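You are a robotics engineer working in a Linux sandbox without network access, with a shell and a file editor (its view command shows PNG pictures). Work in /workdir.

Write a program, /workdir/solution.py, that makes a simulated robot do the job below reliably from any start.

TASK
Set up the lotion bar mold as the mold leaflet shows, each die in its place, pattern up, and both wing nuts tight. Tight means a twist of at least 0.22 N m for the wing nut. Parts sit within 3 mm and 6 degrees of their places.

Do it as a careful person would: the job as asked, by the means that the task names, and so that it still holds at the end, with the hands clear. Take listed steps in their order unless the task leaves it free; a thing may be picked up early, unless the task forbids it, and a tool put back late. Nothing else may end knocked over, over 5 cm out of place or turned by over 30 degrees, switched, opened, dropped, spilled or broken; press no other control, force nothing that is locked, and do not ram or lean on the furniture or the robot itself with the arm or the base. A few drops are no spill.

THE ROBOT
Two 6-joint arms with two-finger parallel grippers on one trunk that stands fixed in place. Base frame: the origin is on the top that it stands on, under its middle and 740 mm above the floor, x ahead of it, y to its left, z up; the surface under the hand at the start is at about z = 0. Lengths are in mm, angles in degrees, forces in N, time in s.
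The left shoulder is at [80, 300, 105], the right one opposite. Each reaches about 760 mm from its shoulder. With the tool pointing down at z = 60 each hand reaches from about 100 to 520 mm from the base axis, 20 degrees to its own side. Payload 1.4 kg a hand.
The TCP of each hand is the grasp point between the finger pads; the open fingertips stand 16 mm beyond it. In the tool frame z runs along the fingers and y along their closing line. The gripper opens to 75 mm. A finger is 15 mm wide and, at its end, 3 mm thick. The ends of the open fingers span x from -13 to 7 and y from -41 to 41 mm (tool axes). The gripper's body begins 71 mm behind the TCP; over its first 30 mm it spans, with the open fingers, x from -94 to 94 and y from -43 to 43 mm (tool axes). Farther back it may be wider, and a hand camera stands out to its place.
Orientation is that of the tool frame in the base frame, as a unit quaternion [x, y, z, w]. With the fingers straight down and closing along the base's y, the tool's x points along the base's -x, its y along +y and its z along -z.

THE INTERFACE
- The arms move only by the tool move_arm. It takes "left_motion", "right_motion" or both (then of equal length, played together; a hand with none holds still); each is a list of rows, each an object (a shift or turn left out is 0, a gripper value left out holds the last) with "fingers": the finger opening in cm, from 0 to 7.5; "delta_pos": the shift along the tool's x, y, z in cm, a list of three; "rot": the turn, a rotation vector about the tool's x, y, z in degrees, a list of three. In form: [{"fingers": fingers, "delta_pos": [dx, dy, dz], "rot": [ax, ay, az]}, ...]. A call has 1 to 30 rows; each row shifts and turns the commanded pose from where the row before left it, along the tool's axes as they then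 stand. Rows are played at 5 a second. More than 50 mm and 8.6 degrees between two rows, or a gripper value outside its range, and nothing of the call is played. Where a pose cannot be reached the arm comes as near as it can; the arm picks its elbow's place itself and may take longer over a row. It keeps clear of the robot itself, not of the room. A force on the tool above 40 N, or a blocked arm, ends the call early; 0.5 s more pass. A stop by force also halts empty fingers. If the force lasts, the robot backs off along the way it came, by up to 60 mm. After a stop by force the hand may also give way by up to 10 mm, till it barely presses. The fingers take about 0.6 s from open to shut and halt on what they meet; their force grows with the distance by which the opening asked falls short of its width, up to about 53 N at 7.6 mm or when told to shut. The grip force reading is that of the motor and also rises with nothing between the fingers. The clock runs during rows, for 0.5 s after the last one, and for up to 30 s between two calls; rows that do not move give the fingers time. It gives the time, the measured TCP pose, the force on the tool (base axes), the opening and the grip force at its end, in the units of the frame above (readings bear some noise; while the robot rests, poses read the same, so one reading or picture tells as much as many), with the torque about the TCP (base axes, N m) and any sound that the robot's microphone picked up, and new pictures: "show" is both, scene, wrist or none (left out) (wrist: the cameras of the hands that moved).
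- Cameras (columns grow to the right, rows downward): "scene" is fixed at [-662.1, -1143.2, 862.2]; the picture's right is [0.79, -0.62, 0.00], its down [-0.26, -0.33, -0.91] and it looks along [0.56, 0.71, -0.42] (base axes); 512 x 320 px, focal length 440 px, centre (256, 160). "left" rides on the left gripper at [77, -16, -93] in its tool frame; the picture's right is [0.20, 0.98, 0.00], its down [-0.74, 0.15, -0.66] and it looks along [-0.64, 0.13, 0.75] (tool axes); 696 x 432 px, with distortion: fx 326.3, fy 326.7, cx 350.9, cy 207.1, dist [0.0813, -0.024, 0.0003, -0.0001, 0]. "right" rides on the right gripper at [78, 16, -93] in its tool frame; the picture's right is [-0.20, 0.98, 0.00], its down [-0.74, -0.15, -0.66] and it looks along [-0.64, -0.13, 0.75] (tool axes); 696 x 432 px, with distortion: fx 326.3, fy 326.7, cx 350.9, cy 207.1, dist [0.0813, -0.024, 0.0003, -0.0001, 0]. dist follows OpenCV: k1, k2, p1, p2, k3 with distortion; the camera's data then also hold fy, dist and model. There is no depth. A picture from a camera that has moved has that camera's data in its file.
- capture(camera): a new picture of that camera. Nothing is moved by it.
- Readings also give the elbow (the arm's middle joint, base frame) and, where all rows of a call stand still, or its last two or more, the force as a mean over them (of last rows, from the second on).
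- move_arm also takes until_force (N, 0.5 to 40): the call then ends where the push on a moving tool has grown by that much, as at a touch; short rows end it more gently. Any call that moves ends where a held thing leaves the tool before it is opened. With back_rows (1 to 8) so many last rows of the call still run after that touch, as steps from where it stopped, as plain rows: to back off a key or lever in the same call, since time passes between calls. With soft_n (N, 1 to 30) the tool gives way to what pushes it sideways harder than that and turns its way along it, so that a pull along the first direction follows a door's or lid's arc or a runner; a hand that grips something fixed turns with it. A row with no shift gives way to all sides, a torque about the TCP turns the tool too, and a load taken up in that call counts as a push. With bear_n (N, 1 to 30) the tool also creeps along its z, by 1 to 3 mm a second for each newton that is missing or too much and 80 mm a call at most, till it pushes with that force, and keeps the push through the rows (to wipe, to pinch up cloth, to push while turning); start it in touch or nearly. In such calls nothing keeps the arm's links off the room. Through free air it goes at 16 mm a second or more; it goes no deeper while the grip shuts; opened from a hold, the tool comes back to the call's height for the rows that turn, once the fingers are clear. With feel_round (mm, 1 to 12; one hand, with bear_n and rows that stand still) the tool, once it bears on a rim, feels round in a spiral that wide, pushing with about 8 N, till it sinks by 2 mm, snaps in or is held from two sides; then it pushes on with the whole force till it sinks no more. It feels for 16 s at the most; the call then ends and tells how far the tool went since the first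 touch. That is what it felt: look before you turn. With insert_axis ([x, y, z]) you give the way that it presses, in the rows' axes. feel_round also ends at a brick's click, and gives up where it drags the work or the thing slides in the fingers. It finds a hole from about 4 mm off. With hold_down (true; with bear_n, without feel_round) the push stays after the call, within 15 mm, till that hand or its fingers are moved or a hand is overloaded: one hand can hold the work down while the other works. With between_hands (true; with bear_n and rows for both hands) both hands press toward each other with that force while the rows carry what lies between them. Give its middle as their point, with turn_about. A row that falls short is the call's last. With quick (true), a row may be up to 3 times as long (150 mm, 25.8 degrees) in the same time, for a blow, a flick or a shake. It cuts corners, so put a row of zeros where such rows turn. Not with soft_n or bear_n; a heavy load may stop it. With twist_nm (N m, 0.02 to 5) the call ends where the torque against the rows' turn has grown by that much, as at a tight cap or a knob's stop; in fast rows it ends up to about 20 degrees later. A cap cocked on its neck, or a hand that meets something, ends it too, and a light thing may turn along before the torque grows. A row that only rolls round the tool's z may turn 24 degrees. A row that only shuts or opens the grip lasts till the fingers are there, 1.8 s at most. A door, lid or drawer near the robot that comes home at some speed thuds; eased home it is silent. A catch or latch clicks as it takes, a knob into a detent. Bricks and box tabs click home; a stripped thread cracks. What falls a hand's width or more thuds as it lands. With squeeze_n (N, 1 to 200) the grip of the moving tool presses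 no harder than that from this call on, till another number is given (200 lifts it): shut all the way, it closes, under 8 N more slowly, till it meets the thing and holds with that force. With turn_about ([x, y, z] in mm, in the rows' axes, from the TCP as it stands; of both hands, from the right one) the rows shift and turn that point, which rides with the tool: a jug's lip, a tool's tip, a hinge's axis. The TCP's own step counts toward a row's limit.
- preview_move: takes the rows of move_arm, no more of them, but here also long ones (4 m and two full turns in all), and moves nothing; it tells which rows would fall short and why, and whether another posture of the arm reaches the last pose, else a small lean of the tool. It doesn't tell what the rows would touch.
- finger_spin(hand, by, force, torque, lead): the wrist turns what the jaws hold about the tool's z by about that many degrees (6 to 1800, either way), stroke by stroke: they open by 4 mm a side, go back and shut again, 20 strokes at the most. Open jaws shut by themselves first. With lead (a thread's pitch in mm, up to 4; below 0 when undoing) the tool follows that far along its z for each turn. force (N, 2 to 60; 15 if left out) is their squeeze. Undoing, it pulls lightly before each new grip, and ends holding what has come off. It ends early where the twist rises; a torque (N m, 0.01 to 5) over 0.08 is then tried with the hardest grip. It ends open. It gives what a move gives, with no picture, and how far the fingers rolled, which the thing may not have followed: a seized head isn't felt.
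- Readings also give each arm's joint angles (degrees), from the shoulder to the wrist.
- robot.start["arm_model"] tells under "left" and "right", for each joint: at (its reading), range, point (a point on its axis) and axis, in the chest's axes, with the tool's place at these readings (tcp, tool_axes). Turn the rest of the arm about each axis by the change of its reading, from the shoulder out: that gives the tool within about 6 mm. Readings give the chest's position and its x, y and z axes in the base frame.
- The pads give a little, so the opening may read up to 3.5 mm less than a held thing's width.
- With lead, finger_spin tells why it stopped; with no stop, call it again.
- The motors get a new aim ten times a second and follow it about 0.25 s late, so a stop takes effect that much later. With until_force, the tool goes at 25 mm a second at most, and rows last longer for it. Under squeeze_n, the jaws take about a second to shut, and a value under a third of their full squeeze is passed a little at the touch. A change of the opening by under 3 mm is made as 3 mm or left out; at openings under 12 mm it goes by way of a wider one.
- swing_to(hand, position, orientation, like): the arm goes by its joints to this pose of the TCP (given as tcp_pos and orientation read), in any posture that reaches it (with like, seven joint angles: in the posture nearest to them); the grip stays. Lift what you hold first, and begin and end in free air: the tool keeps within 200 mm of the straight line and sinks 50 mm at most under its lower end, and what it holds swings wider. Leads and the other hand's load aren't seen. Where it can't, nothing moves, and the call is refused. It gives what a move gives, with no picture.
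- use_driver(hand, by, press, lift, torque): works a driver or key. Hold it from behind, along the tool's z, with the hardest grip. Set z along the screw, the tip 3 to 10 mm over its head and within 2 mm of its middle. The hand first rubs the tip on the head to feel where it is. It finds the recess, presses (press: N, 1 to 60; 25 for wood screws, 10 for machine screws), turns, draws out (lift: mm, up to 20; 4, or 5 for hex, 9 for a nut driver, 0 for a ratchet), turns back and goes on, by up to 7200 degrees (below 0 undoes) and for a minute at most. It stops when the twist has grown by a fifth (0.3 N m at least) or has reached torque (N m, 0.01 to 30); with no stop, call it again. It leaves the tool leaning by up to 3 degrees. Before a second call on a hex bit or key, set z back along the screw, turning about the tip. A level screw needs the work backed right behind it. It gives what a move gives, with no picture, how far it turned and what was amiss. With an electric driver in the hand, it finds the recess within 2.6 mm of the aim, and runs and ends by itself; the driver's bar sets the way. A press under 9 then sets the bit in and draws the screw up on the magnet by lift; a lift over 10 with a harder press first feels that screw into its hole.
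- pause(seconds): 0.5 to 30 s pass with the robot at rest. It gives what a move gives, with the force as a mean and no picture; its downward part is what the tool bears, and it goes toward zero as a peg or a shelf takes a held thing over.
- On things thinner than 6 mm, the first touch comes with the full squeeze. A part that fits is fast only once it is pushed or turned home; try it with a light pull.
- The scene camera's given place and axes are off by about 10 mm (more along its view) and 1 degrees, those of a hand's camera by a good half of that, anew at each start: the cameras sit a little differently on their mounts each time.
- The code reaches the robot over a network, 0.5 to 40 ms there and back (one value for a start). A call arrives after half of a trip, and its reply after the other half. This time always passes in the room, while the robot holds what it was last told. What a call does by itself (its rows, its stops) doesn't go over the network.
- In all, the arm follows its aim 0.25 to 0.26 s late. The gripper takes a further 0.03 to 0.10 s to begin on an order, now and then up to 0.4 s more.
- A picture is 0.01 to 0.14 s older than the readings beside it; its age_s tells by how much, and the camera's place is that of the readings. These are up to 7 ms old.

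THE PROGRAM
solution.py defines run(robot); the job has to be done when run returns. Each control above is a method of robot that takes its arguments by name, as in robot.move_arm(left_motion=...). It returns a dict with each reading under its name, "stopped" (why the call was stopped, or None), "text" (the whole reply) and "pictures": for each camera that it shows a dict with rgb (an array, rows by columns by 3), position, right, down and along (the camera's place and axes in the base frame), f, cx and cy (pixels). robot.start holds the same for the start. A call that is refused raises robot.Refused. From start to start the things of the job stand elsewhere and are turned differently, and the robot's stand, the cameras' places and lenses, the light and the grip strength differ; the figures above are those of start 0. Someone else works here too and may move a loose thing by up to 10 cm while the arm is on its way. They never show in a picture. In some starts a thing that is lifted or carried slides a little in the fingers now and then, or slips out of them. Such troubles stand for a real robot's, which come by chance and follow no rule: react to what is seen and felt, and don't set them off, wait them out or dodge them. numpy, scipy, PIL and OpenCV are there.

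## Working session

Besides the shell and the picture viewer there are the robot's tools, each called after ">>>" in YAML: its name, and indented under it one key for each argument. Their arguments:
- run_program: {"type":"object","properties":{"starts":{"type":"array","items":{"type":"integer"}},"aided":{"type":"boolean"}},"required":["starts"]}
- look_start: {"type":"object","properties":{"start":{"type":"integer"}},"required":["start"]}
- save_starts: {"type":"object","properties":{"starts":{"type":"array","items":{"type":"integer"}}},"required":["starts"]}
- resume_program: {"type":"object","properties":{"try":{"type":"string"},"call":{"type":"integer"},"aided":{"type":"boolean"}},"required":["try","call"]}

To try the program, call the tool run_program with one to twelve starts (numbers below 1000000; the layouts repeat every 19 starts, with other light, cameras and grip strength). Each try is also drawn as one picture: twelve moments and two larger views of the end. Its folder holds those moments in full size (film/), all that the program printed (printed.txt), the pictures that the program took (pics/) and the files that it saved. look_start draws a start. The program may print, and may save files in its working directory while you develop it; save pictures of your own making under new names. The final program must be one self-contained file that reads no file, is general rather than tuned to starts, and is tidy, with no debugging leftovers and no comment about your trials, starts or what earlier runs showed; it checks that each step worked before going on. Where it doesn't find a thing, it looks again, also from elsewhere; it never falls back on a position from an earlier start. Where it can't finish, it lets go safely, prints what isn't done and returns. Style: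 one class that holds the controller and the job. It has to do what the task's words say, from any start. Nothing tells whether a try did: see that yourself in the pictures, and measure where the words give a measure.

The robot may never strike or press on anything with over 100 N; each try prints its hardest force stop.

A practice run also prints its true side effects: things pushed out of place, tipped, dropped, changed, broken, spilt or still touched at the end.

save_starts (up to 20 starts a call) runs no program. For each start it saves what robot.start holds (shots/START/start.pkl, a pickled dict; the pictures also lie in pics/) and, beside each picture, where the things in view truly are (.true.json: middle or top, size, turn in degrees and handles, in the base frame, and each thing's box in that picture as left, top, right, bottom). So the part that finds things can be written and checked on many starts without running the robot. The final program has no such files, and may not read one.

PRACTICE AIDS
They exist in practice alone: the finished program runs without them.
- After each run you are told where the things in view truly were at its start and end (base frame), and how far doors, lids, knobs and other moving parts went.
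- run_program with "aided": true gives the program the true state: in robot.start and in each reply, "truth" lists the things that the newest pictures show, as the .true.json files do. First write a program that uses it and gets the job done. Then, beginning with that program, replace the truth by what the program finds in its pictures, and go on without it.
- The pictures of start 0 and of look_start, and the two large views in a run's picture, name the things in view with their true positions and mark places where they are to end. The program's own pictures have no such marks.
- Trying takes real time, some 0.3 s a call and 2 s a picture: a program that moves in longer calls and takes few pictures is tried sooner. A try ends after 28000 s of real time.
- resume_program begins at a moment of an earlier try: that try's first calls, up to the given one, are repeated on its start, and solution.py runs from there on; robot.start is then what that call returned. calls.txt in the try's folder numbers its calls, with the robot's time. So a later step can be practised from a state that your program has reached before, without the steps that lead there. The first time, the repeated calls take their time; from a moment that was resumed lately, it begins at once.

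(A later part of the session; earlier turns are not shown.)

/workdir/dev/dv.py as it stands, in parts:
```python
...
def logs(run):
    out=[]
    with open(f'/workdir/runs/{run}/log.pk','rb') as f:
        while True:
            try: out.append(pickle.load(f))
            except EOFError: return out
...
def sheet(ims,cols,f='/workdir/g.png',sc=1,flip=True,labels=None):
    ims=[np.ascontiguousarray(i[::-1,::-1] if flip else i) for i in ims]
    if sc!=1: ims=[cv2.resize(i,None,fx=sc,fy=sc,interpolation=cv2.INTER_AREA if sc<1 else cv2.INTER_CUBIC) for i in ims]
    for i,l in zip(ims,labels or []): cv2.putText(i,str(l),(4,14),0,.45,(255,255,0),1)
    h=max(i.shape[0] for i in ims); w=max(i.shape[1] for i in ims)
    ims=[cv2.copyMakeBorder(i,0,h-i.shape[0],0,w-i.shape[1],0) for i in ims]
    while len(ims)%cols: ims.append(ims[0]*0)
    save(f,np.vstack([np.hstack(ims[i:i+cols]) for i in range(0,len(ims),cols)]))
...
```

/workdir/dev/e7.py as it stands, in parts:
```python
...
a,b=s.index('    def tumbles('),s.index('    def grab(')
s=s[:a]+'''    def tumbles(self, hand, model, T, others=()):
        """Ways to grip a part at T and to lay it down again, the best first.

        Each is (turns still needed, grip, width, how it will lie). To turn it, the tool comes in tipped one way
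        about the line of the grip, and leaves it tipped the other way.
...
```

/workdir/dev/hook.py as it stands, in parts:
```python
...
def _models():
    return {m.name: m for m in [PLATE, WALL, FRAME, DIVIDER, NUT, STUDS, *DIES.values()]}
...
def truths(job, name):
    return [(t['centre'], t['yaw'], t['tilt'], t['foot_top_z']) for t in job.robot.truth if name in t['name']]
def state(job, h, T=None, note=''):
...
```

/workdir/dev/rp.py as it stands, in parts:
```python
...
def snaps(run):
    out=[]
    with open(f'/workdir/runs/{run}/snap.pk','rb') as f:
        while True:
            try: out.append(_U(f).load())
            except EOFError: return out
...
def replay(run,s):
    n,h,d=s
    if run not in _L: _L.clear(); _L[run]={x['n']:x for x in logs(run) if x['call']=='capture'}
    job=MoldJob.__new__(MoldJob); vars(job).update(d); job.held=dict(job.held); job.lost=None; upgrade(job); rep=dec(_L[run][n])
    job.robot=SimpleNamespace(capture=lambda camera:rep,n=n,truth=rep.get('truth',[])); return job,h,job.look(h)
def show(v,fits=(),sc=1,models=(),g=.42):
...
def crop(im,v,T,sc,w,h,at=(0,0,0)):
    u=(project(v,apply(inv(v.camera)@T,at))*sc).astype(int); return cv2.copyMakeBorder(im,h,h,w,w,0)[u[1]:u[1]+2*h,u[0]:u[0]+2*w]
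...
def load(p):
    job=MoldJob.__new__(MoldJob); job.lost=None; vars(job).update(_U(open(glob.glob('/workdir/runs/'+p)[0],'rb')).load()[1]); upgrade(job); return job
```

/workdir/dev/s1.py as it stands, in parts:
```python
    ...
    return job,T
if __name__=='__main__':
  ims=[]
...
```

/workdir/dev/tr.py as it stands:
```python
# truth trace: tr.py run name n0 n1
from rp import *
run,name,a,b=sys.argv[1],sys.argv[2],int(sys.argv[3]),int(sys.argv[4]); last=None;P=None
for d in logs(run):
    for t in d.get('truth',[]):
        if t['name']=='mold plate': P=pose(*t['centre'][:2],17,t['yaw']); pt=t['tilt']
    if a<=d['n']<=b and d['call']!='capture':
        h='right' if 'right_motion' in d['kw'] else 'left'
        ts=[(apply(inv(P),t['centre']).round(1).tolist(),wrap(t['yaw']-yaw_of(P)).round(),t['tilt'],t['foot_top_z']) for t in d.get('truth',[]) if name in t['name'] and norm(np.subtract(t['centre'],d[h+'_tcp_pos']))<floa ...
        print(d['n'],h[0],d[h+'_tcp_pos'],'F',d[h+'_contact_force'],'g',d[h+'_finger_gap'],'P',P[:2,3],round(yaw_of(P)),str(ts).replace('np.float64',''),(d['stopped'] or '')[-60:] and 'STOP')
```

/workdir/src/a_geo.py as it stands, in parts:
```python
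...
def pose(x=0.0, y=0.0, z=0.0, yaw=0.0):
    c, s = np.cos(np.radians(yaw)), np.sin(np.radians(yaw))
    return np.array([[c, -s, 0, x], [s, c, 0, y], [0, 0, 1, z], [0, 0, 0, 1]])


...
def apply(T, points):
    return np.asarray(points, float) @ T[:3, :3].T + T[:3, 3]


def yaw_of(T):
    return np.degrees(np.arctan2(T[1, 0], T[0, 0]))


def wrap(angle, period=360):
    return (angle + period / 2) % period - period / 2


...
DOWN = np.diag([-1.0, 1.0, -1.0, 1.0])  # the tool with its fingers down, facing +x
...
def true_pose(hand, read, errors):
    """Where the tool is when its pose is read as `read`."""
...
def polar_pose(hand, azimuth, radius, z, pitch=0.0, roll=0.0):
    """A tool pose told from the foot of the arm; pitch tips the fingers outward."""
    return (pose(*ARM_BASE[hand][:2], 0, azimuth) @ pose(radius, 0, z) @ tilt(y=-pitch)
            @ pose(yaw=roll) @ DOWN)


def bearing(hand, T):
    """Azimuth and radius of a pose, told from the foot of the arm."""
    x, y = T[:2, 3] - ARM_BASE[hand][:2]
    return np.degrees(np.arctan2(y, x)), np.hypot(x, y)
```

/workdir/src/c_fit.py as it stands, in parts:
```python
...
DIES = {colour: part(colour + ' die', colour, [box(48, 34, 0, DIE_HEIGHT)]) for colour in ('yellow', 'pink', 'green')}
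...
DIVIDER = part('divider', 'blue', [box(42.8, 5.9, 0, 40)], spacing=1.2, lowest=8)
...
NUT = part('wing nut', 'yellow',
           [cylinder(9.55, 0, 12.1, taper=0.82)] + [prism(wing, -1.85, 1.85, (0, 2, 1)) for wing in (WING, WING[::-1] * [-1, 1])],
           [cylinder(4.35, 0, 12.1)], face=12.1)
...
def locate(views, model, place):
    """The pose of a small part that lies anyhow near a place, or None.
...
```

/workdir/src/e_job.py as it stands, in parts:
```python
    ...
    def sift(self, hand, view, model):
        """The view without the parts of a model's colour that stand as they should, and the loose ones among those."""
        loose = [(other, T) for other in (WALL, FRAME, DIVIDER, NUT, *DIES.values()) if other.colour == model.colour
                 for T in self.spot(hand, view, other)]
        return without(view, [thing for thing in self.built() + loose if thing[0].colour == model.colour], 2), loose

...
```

View /workdir/g.png

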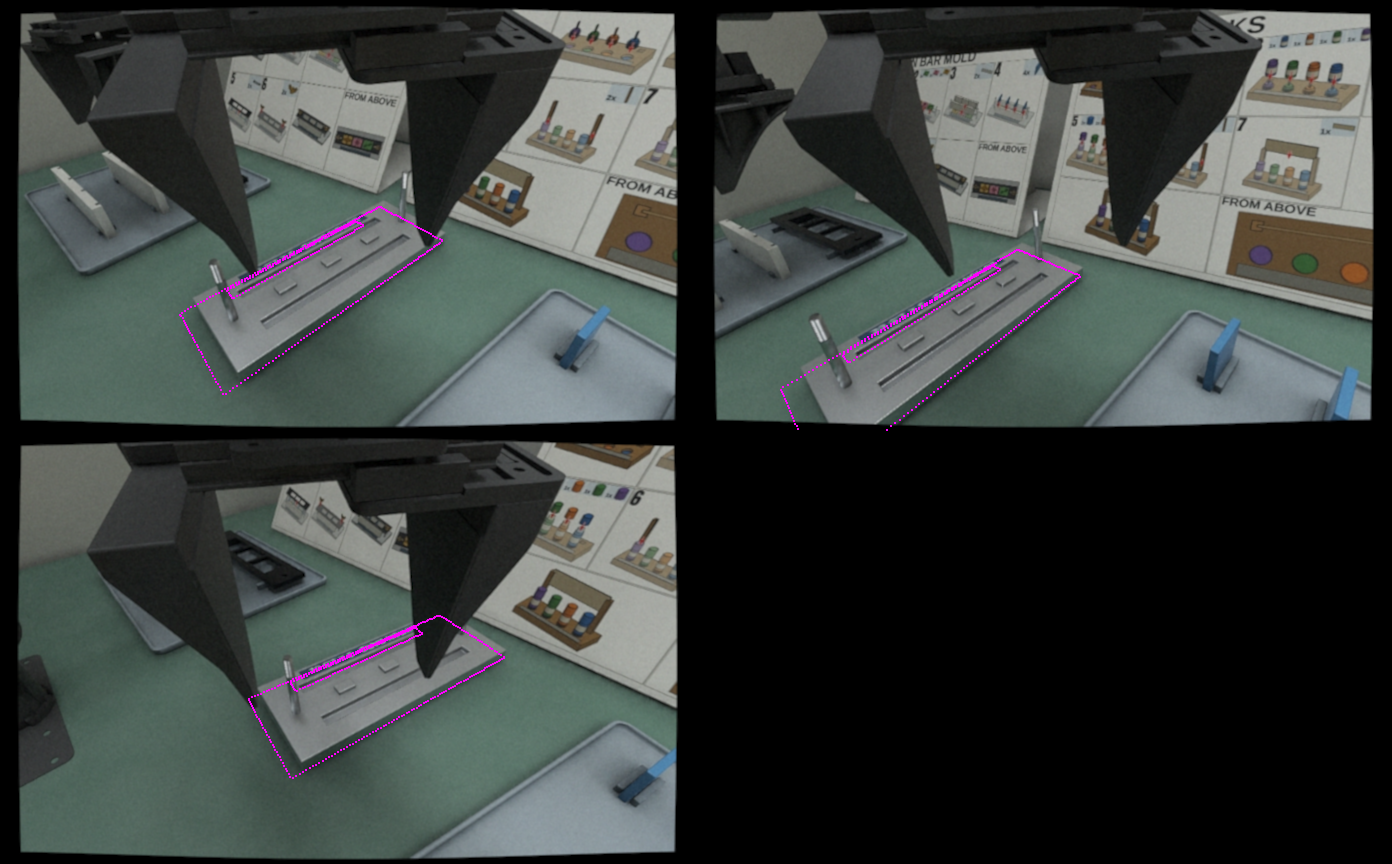

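```bash
cd /workdir/dev && cat > a_.py <<'EOF'
from rp import *
import rp; rp.say=lambda *a:None
import re
cases=[]
for run in ['035_start24','038_start25','038_start26']:
    S=snaps(run); L={d['n']:d for d in logs(run) if d['call']!='capture'}
    # triples of looks at height ~120 with rolls -75,0,75
    def roll(s): 
        T=true_pose(s[1],s[2]['aim'][s[1]],s[2]['errors'][s[1]]); return wrap(yaw_of(T@DOWN)-bearing(s[1],T)[0]),T
    for i in range(len(S)-2):
        r=[roll(s) for s in S[i:i+3]]
        if all(abs(a[0]-b)<4 and abs(a[1][2,3]-120)<2 for a,b in zip(r,(-75,0,75))):
            tr={}
            for n in range(S[i][0]-3,S[i+2][0]+1):
                for t in L.get(n,{}).get('truth',[]):
                    if t['tilt']>10 and 'leaflet' not in t['name'] and norm(np.subtract(t['centre'][:2],r[1][1][:2,3]))<90: tr[t['name']]=(t['centre'],t['yaw'],t['tilt'],t['foot_top_z'])
            az,rad=bearing(S[i][1],r[1][1]); place=pose(*polar_pose(S[i][1],az,rad+24,0)[:2,3])
            cases.append((run,i,S[i][0],place,tr)); print(run,i,S[i][0],place[:2,3].round(),tr)
pickle.dump(cases,open('loc.pkl','wb'))
EOF
python3 a_.py | cut -c1-150
```

```text
035_start24 16 151 [115.  53.] {'honeycomb die': ([132.0, 58.0, 17.0], -65.0, 90, [0.0, 35.0])}
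035_start24 22 183 [228. 170.] {'honeycomb die': ([240.0, 171.0, 17.0], -38.0, 90, [0.0, 35.0])}
035_start24 35 238 [148. 111.] {}
035_start24 60 360 [138. 120.] {'honeycomb die': ([155.0, 120.0, 7.0], -7.0, 180, [0.0, 14.0]), 'divider': ([166.0, 73.0, 22.0], 23.0, 90, [0.0, 43.0]
035_start24 73 416 [192.   6.] {'divider': ([144.0, 64.0, 3.0], -157.0, 90, [0.0, 6.0]), 'wing nut': ([208.0, 5.0, 8.0], -56.0, 128, [-5.0, 22.0])}
035_start24 80 449 [206. 156.] {'honeycomb die': ([155.0, 120.0, 7.0], -8.0, 180, [0.0, 14.0]), 'wing nut': ([222.0, 153.0, 8.0], -56.0, 128, [-5.0, 2
035_start24 93 478 [297. -42.] {'wing nut': ([312.0, -39.0, 9.0], 87.0, 90, [-7.0, 24.0])}
038_start25 52 179 [243. 201.] {}
038_start25 64 216 [127.  60.] {}
038_start25 71 252 [180.  21.] {}
038_start25 77 282 [277. -41.] {'flower die': ([285.0, -35.0, 17.0], 130.0, 90, [0.0, 35.0])}
038_start25 90 310 [278. -41.] {'flower die': ([285.0, -35.0, 17.0], 130.0, 90, [0.0, 35.0])}
038_start25 103 338 [278. -41.] {'flower die': ([285.0, -35.0, 17.0], 130.0, 90, [0.0, 35.0])}
038_start25 116 366 [278. -41.] {'flower die': ([285.0, -35.0, 17.0], 130.0, 90, [0.0, 35.0])}
038_start25 135 468 [152. -21.] {'divider': ([164.0, -23.0, 3.0], 98.0, 90, [0.0, 6.0])}
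038_start25 141 492 [156. -27.] {'divider': ([167.0, -29.0, 3.0], -70.0, 90, [0.0, 6.0])}
038_start25 147 516 [159. -36.] {'divider': ([171.0, -37.0, 3.0], 115.0, 90, [0.0, 6.0])}
038_start25 163 589 [213. -79.] {'divider': ([174.0, -48.0, 3.0], -70.0, 90, [0.0, 6.0]), 'wing nut': ([220.0, -74.0, 11.0], 112.0, 180, [0.0, 21.0])}
038_start25 176 641 [171.   6.] {'divider': ([174.0, -48.0, 3.0], -70.0, 90, [0.0, 6.0]), 'wing nut': ([183.0, 11.0, 9.0], -71.0, 90, [0.0, 18.0])}
038_start25 182 673 [380.  68.] {'wing nut': ([390.0, 67.0, 9.0], 132.0, 90, [-7.0, 24.0])}
038_start26 37 131 [172.  33.] {'flower die': ([168.0, 37.0, 7.0], -75.0, 180, [0.0, 14.0])}
038_start26 43 162 [207. 180.] {}
038_start26 49 195 [212. 178.] {}
038_start26 55 220 [210. 176.] {}
038_start26 61 251 [178. 126.] {'flower die': ([179.0, 125.0, 7.0], -145.0, 180, [0.0, 14.0])}
038_start26 67 275 [178. 129.] {}
038_start26 73 304 [213. 144.] {'flower die': ([205.0, 149.0, 24.0], 66.0, 90, [0.0, 48.0])}
038_start26 93 410 [121. -20.] {}
038_start26 99 441 [185. 123.] {'flower die': ([182.0, 125.0, 17.0], 15.0, 90, [0.0, 35.0])}
038_start26 112 469 [184. 121.] {'flower die': ([182.0, 125.0, 17.0], 15.0, 90, [0.0, 35.0])}
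038_start26 125 497 [184. 121.] {'flower die': ([182.0, 125.0, 17.0], 15.0, 90, [0.0, 35.0])}
038_start26 138 525 [186. 121.] {'flower die': ([182.0, 125.0, 17.0], 15.0, 90, [0.0, 35.0])}
038_start26 151 553 [184. 121.] {'flower die': ([182.0, 125.0, 17.0], 15.0, 90, [0.0, 35.0])}
038_start26 164 581 [186. 122.] {'flower die': ([182.0, 125.0, 17.0], 15.0, 90, [0.0, 35.0])}
038_start26 177 609 [183. 121.] {'flower die': ([182.0, 125.0, 17.0], 15.0, 90, [0.0, 35.0])}
038_start26 190 637 [184. 121.] {'flower die': ([182.0, 125.0, 17.0], 15.0, 90, [0.0, 35.0])}
038_start26 204 667 [183. 121.] {'flower die': ([182.0, 125.0, 17.0], 15.0, 90, [0.0, 35.0])}
038_start26 217 695 [184. 121.] {'flower die': ([182.0, 125.0, 17.0], 15.0, 90, [0.0, 35.0])}
038_start26 230 723 [184. 121.] {'flower die': ([182.0, 125.0, 17.0], 15.0, 90, [0.0, 35.0])}
038_start26 243 751 [184. 121.] {'flower die': ([182.0, 125.0, 17.0], 15.0, 90, [0.0, 35.0])}
038_start26 256 779 [184. 122.] {'flower die': ([182.0, 125.0, 17.0], 15.0, 90, [0.0, 35.0])}
038_start26 269 807 [184. 121.] {'flower die': ([182.0, 125.0, 17.0], 15.0, 90, [0.0, 35.0])}
038_start26 282 835 [184. 121.] {'flower die': ([182.0, 125.0, 17.0], 15.0, 90, [0.0, 35.0])}
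038_start26 295 863 [184. 122.] {'flower die': ([182.0, 125.0, 17.0], 15.0, 90, [0.0, 35.0])}
038_start26 309 893 [183. 121.] {'flower die': ([182.0, 125.0, 17.0], 15.0, 90, [0.0, 35.0])}
038_start26 322 921 [183. 121.] {'flower die': ([182.0, 125.0, 17.0], 15.0, 90, [0.0, 35.0])}
038_start26 335 949 [184. 121.] {'flower die': ([182.0, 125.0, 17.0], 15.0, 90, [0.0, 35.0])}
038_start26 348 977 [184. 121.] {'flower die': ([182.0, 125.0, 17.0], 15.0, 90, [0.0, 35.0])}
038_start26 361 1005 [183. 121.] {'flower die': ([182.0, 125.0, 17.0], 15.0, 90, [0.0, 35.0])}
038_start26 374 1033 [183. 121.] {'flower die': ([182.0, 125.0, 17.0], 15.0, 90, [0.0, 35.0])}
038_start26 387 1061 [183. 121.] {'flower die': ([182.0, 125.0, 17.0], 15.0, 90, [0.0, 35.0])}
038_start26 400 1089 [183. 121.] {'flower die': ([182.0, 125.0, 17.0], 15.0, 90, [0.0, 35.0])}
038_start26 427 1216 [436.  44.] {'divider': ([440.0, 44.0, 3.0], 1.0, 90, [0.0, 6.0])}
038_start26 450 1326 [215. -79.] {'wing nut': ([212.0, -82.0, 13.0], 106.0, 171, [-1.0, 27.0])}
038_start26 456 1357 [213.  -9.] {'wing nut': ([213.0, -12.0, 8.0], 79.0, 128, [-5.0, 22.0])}
038_start26 462 1387 [180. 139.] {'wing nut': ([180.0, 138.0, 8.0], -11.0, 128, [-5.0, 22.0])}
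038_start26 479 1454 [411. 305.] {'wing nut': ([405.0, 302.0, 16.0], 162.0, 180, [5.0, 26.0])}
038_start26 493 1484 [179. 139.] {'wing nut': ([180.0, 138.0, 8.0], -11.0, 128, [-5.0, 22.0])}
038_start26 507 1514 [179. 139.] {'wing nut': ([180.0, 138.0, 8.0], -11.0, 128, [-5.0, 22.0])}
```

```bash
cd /workdir/dev && cat > l4.py <<'EOF'
from rp import *
import rp,time; OUT=[]; rp.say=lambda *a:OUT.append(a)
P,Yd=DIES['pink'],DIES['yellow']
WANT={'035_start24':{151:Yd,183:Yd,238:Yd,416:NUT,449:NUT,478:NUT},'038_start25':{179:P,216:P,252:P,282:P,310:P,468:DIVIDER,589:NUT,641:NUT,673:NUT},
 '038_start26':{131:P,162:P,220:P,275:P,304:P,441:P,469:P,921:P,1216:DIVIDER,1326:NUT,1357:NUT,1387:NUT,1454:NUT}}
def cases():
    if not os.path.exists('locv.pkl'):
        out=[]; SS={}
        for run,i,n,place,tr in pickle.load(open('loc.pkl','rb')):
            if n not in WANT[run]: continue
            S=SS.get(run) or SS.setdefault(run,snaps(run)); m=WANT[run][n]; vs=[]
            for s in S[i:i+3]:
                job,h,v=replay(run,s); v=job.sift(h,v,m)[0]; v.members={}; v.light=v.light.astype(np.float16); v.colours=v.colours.astype(np.float16); v.clear=v.clear.astype(np.uint8); vs.append(v)
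            out.append((run,n,m.name,place,[t for k,t in tr.items() if m.kind in k],vs))
        pickle.dump(out,open('locv.pkl','wb'))
    for run,n,m,place,tr,vs in pickle.load(open('locv.pkl','rb')):
        for v in vs: v.light=v.light.astype(np.float32); v.colours=v.colours.astype(np.float32); v.clear=v.clear.astype(np.float32)
        yield run,n,rp._models()[m],place,tr,vs
if __name__=='__main__':
    ims=[]; sel=[int(a) for a in sys.argv[1:]]
    for run,n,m,place,tr,vs in cases():
        if sel and n not in sel: continue
        OUT.clear(); t=time.time(); T=locate(vs,m,place)
        print(run[-2:],n,m.name,str(OUT[-1][1]).replace('np.float64',''),None if T is None else (apply(T,m.middle).round(1).tolist(),T[2,:3].round(2).tolist()),[(t[0][2],t[2]) for t in tr],round(time.time()-t,1))
        if sel: ims+=[crop(show(v,models=[(m,T)] if T is not None else [],sc=2),v,place,2,130,110,(0,0,12)) for v in vs]
    if sel: sheet(ims,6)
EOF
python3 l4.py 179 216 282 441 469 589 220 1387
```

```text
25 179 pink die [0.0] None [] 1.0
25 216 pink die [(0.88)] ([120.8, 67.1, 6.2], [0.01, 0.01, 1.0]) [] 1.0
25 282 pink die [(0.45)] None [(17.0, 90)] 1.0
25 589 wing nut [(0.69)] ([210.3, -73.5, 11.6], [-0.0, 0.01, -1.0]) [(11.0, 180)] 1.1
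26 220 pink die [(0.65)] ([212.3, 176.5, 2.9], [-0.0, -0.13, -0.99]) [] 1.1
26 441 pink die [(0.89)] ([182.4, 126.2, 15.0], [-0.0, 1.0, 0.01]) [(17.0, 90)] 1.0
26 469 pink die [(0.48)] None [(17.0, 90)] 1.1
26 1387 wing nut [(0.69)] ([181.1, 138.5, 5.0], [0.06, -0.8, -0.6]) [(8.0, 128)] 1.1
```

View /workdir/g.png

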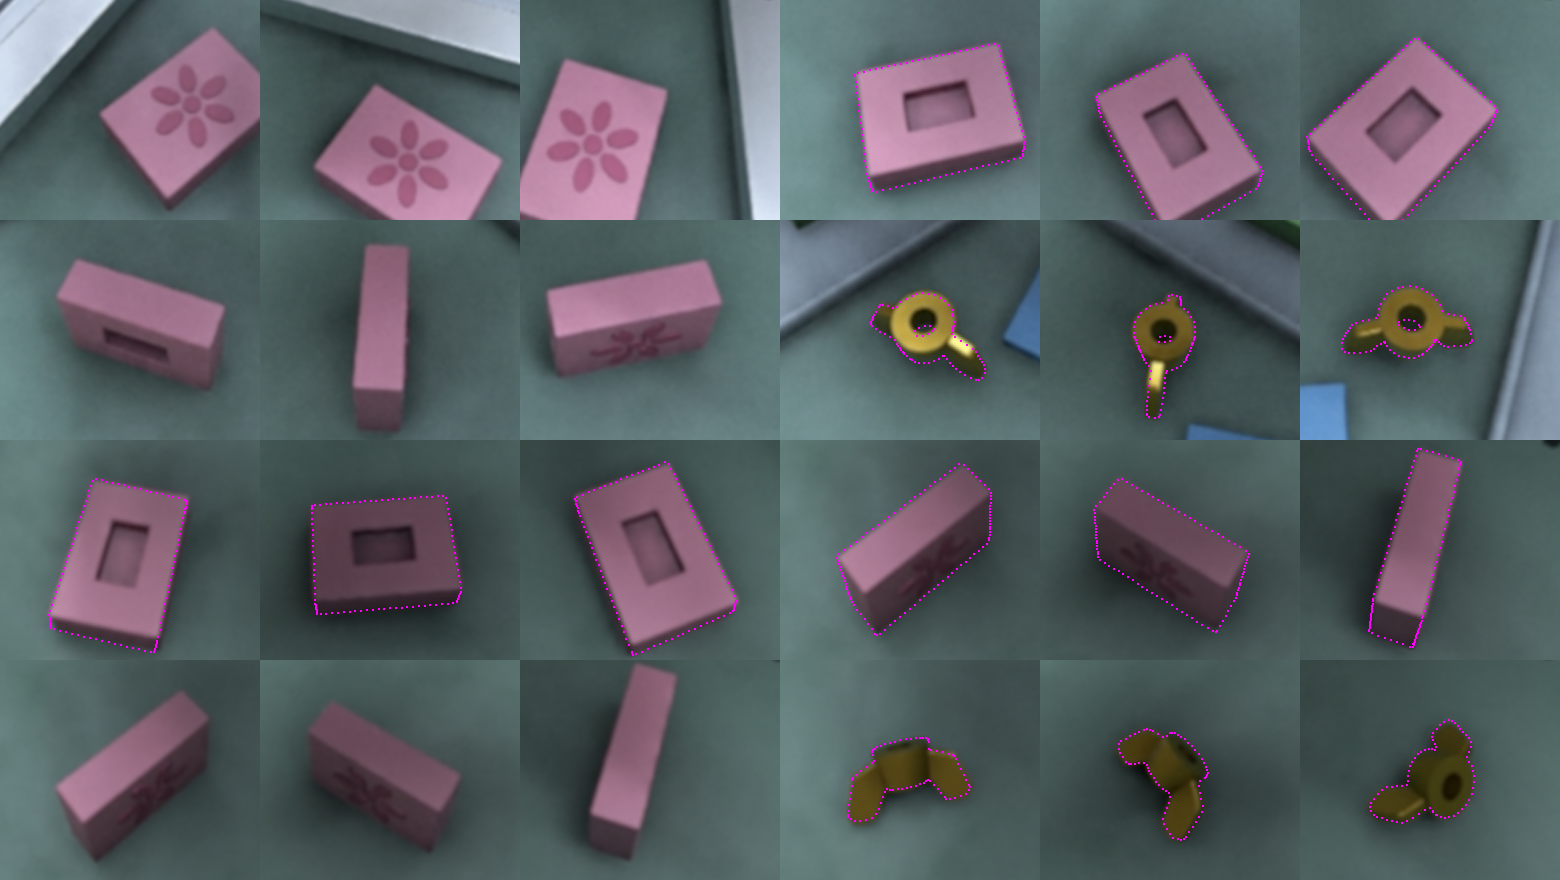

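```bash
cd /workdir/dev && sed 's/np.float64//g; s/\(\.[0-9][0-9]\)[0-9]*/\1/g' ../runs/038_start26/dev.txt | awk '/STRAY 135/,/STRAY 224/' | grep -v "spot\|pocket\|plate" | cut -c1-170; python3 tr.py 038_start26 flower 170 190 | cut -c1-170
```

```text
STRAY 135 left [169.11  38.56   4.11] [ 0.    0.02 -1.  ] [([168.0, 37.0, 7.0], -75.0, 180, [0.0, 14.0])]
  tumble 1 [-0.67  0.02 -0.74] [ 0.63 -0.   -0.78] [ 0.99 -0.   -0.16] 34
at stray n 142 pos [163.74  55.6   14.95] lag [ 0.19 -0.71 -1.11  0.42  0.03  0.18] F [-1.8  8.2 16. ] M [-0.02  0.44 -0.26] gap 47.3 0.0 
grabbed n 144 pos [164.72  54.52  16.49] lag [-1.79  0.   -1.38  0.48 -0.22  0.06] F [-2.   1.3  0.9] M [-0.03  0.02  0.  ] gap 33.9 51.5 
   held sought
   held fresh 0.61 0.67 [-4.01 -0.32  0.31  0.43  0.69 -0.13] 33.9
   held sought
   held  0.6 0.67 [-0.09 -0.03 -0.43  0.21  0.5   0.04] 33.9
   footprint 41 0.03
set down n 154 pos [209.8  153.49  49.91] lag [ 6.49 -0.69 -0.05  0.4   1.3   0.88] F [ 1.4 -1.7  5.4] M [-0.1   0.09  0.06] gap 33.9 52.3 
HALT 157 left None [('left hand out of reach, approached as far as the arm can', 'row 3 (row 3: joint 4 at its end (1 is at the shoulder); short by 10.0 mm and 0.0 degree
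   locate [(0.68)] [207.98 177.91   4.78] [-0.01 -0.05 -1.  ]
STRAY 166 left [207.63 177.87   3.1 ] [-0.02 -0.03 -1.  ] []
  tumble 1 [-0.57  0.03 -0.82] [ 0.71 -0.   -0.71] [-0.99  0.   -0.16] 34
at stray n 173 pos [204.17 194.13  15.11] lag [-0.19 -1.28 -1.36  0.1   0.1  -0.3 ] F [-2.3  6.8 23.4] M [-0.04  0.53 -0.35] gap 47.8 0.1 
grabbed n 175 pos [201.07 192.65  15.76] lag [-1.54 -4.5  -1.34  1.09 -0.37 -0.97] F [-2.   2.   9.4] M [-0.12  0.07 -0.04] gap 33.9 51.8 
   held sought
   held fresh 0.36 0.67 [-3.92  0.11 -0.43  0.25  1.64 -0.69] 33.9
   held sought
   held  0.21 0.43 [-0.02 -0.   -4.18  0.11 -0.2  -0.22] 33.9
   footprint 26 3.20
set down n 187 pos [202.77 152.48  47.98] lag [ 7.32 -0.9  -0.88  0.45  2.08  1.11] F [-0.8 -0.9  8.7] M [-0.03  0.13  0.08] gap 33.9 51.7 
   locate [(0.87)] [212.82 176.09   4.51] [-0.   -0.05  1.  ]
STRAY 199 left [213.01 176.17   3.29] [ 0.    0.03 -1.  ] []
  tumble 1 [ 0.47 -0.03 -0.88] [-0.8 -0.  -0.6] [ 0.99  0.   -0.16] 34
at stray n 206 pos [217.55 189.2   16.63] lag [ 3.11  0.76 -3.68 -0.03  0.38 -0.21] F [ 5.6 11.9 21.4] M [ 0.45  0.33 -0.4 ] gap 47.8 0.0 
grabbed n 208 pos [217.06 188.06  17.94] lag [ 4.81  0.69 -4.26 -0.23  0.06  0.23] F [-1.   1.2  2.6] M [ 0.02  0.04 -0.05] gap 33.9 52.4 
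   held sought
   held fresh 0.74 0.75 [ 4.81  0.42  0.06  0.25  6.43 -0.1 ] 33.9
TROUBLE 210 there is no room to set the pink die down
HALT 211 left stopped in row 12 (left hand): the force on the tool changed by as much as was asked; the commanded pose now lies on the row's line, as far along as the too
   locate [(0.64)] [212.01 176.76   5.17] [ 0.   -0.09 -1.  ]
STRAY 224 left [212.3  176.48   2.96] [-0.   -0.13 -0.99] []
170 l [203.5, 198.9, 26.3] F [-1.8, -0.8, -1.3] g 47.8 P [338. 156.] -112 [] 
171 l [203.3, 197.8, 27.4] F [-0.4, 1.2, -2.4] g 47.8 P [338. 156.] -112 [] 
172 l [203.8, 198.3, 27.7] F [1.2, 0.4, 1.7] g 47.8 P [338. 156.] -112 [] 
173 l [201.6, 199.1, 12.6] F [-2.3, 6.8, 23.4] g 47.8 P [338. 156.] -112 [] 
174 l [202.0, 199.0, 13.1] F [-2.0, 4.3, 7.7] g 47.8 P [338. 156.] -112 [] 
175 l [198.5, 197.6, 13.3] F [-2.0, 2.0, 9.4] g 33.9 P [338. 156.] -112 [([33.9, -131.9, -10.0], (31.0), 180, [0.0, 14.0])] 
176 l [204.6, 198.4, 56.5] F [-0.2, 0.6, -1.0] g 33.9 P [338. 156.] -112 [([31.1, -127.7, 33.0], (31.0), 178, [42.0, 57.0])] 
178 l [207.3, 200.0, 135.5] F [-1.7, -1.6, -3.4] g 33.9 P [338. 156.] -112 [([29.8, -127.1, 112.0], (31.0), 178, [121.0, 136.0])] 
179 l [205.5, 151.7, 141.7] F [0.7, 3.0, -2.1] g 33.9 P [338. 156.] -112 [([57.0, -117.2, 99.0], (48.0), 110, [86.0, 145.0])] 
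180 l [205.6, 152.0, 101.7] F [0.5, 1.4, -0.1] g 33.9 P [338. 156.] -112 [([53.9, -122.7, 57.0], (29.0), 104, [46.0, 101.0])] 
182 l [204.5, 151.3, 54.0] F [-1.1, 2.6, 3.0] g 33.9 P [338. 156.] -112 [([52.8, -125.3, 9.0], (10.0), 101, [0.0, 51.0])] 
183 l [204.4, 151.8, 54.0] F [0.5, -1.6, 1.9] g 33.9 P [338. 156.] -112 [([51.9, -125.7, 8.0], (9.0), 101, [0.0, 51.0])] 
184 l [204.0, 152.0, 53.9] F [0.4, 1.6, 1.6] g 33.9 P [338. 156.] -112 [([51.9, -125.7, 8.0], (8.0), 100, [0.0, 51.0])] 
185 l [204.3, 152.1, 53.9] F [-1.5, 2.7, 1.4] g 33.9 P [338. 156.] -112 [([51.9, -125.7, 8.0], (8.0), 101, [0.0, 51.0])] 
186 l [204.5, 151.7, 53.8] F [-0.6, 2.6, 2.9] g 33.9 P [338. 156.] -112 [([51.9, -125.7, 8.0], (8.0), 101, [0.0, 51.0])] 
187 l [205.3, 155.3, 52.5] F [-0.8, -0.9, 8.7] g 33.9 P [338. 156.] -112 [([47.4, -125.4, 8.0], (5.0), 99, [0.0, 50.0])] 
188 l [204.9, 152.7, 53.6] F [0.0, 0.0, 0.6] g 33.9 P [338. 156.] -112 [([50.6, -125.2, 8.0], (7.0), 100, [0.0, 51.0])] 
189 l [205.3, 148.1, 48.6] F [0.8, -1.3, -0.6] g 56.0 P [338. 156.] -112 [] 
190 l [198.9, 130.5, 64.6] F [0.0, 3.7, 0.4] g 56.0 P [338. 156.] -112 [] 
```

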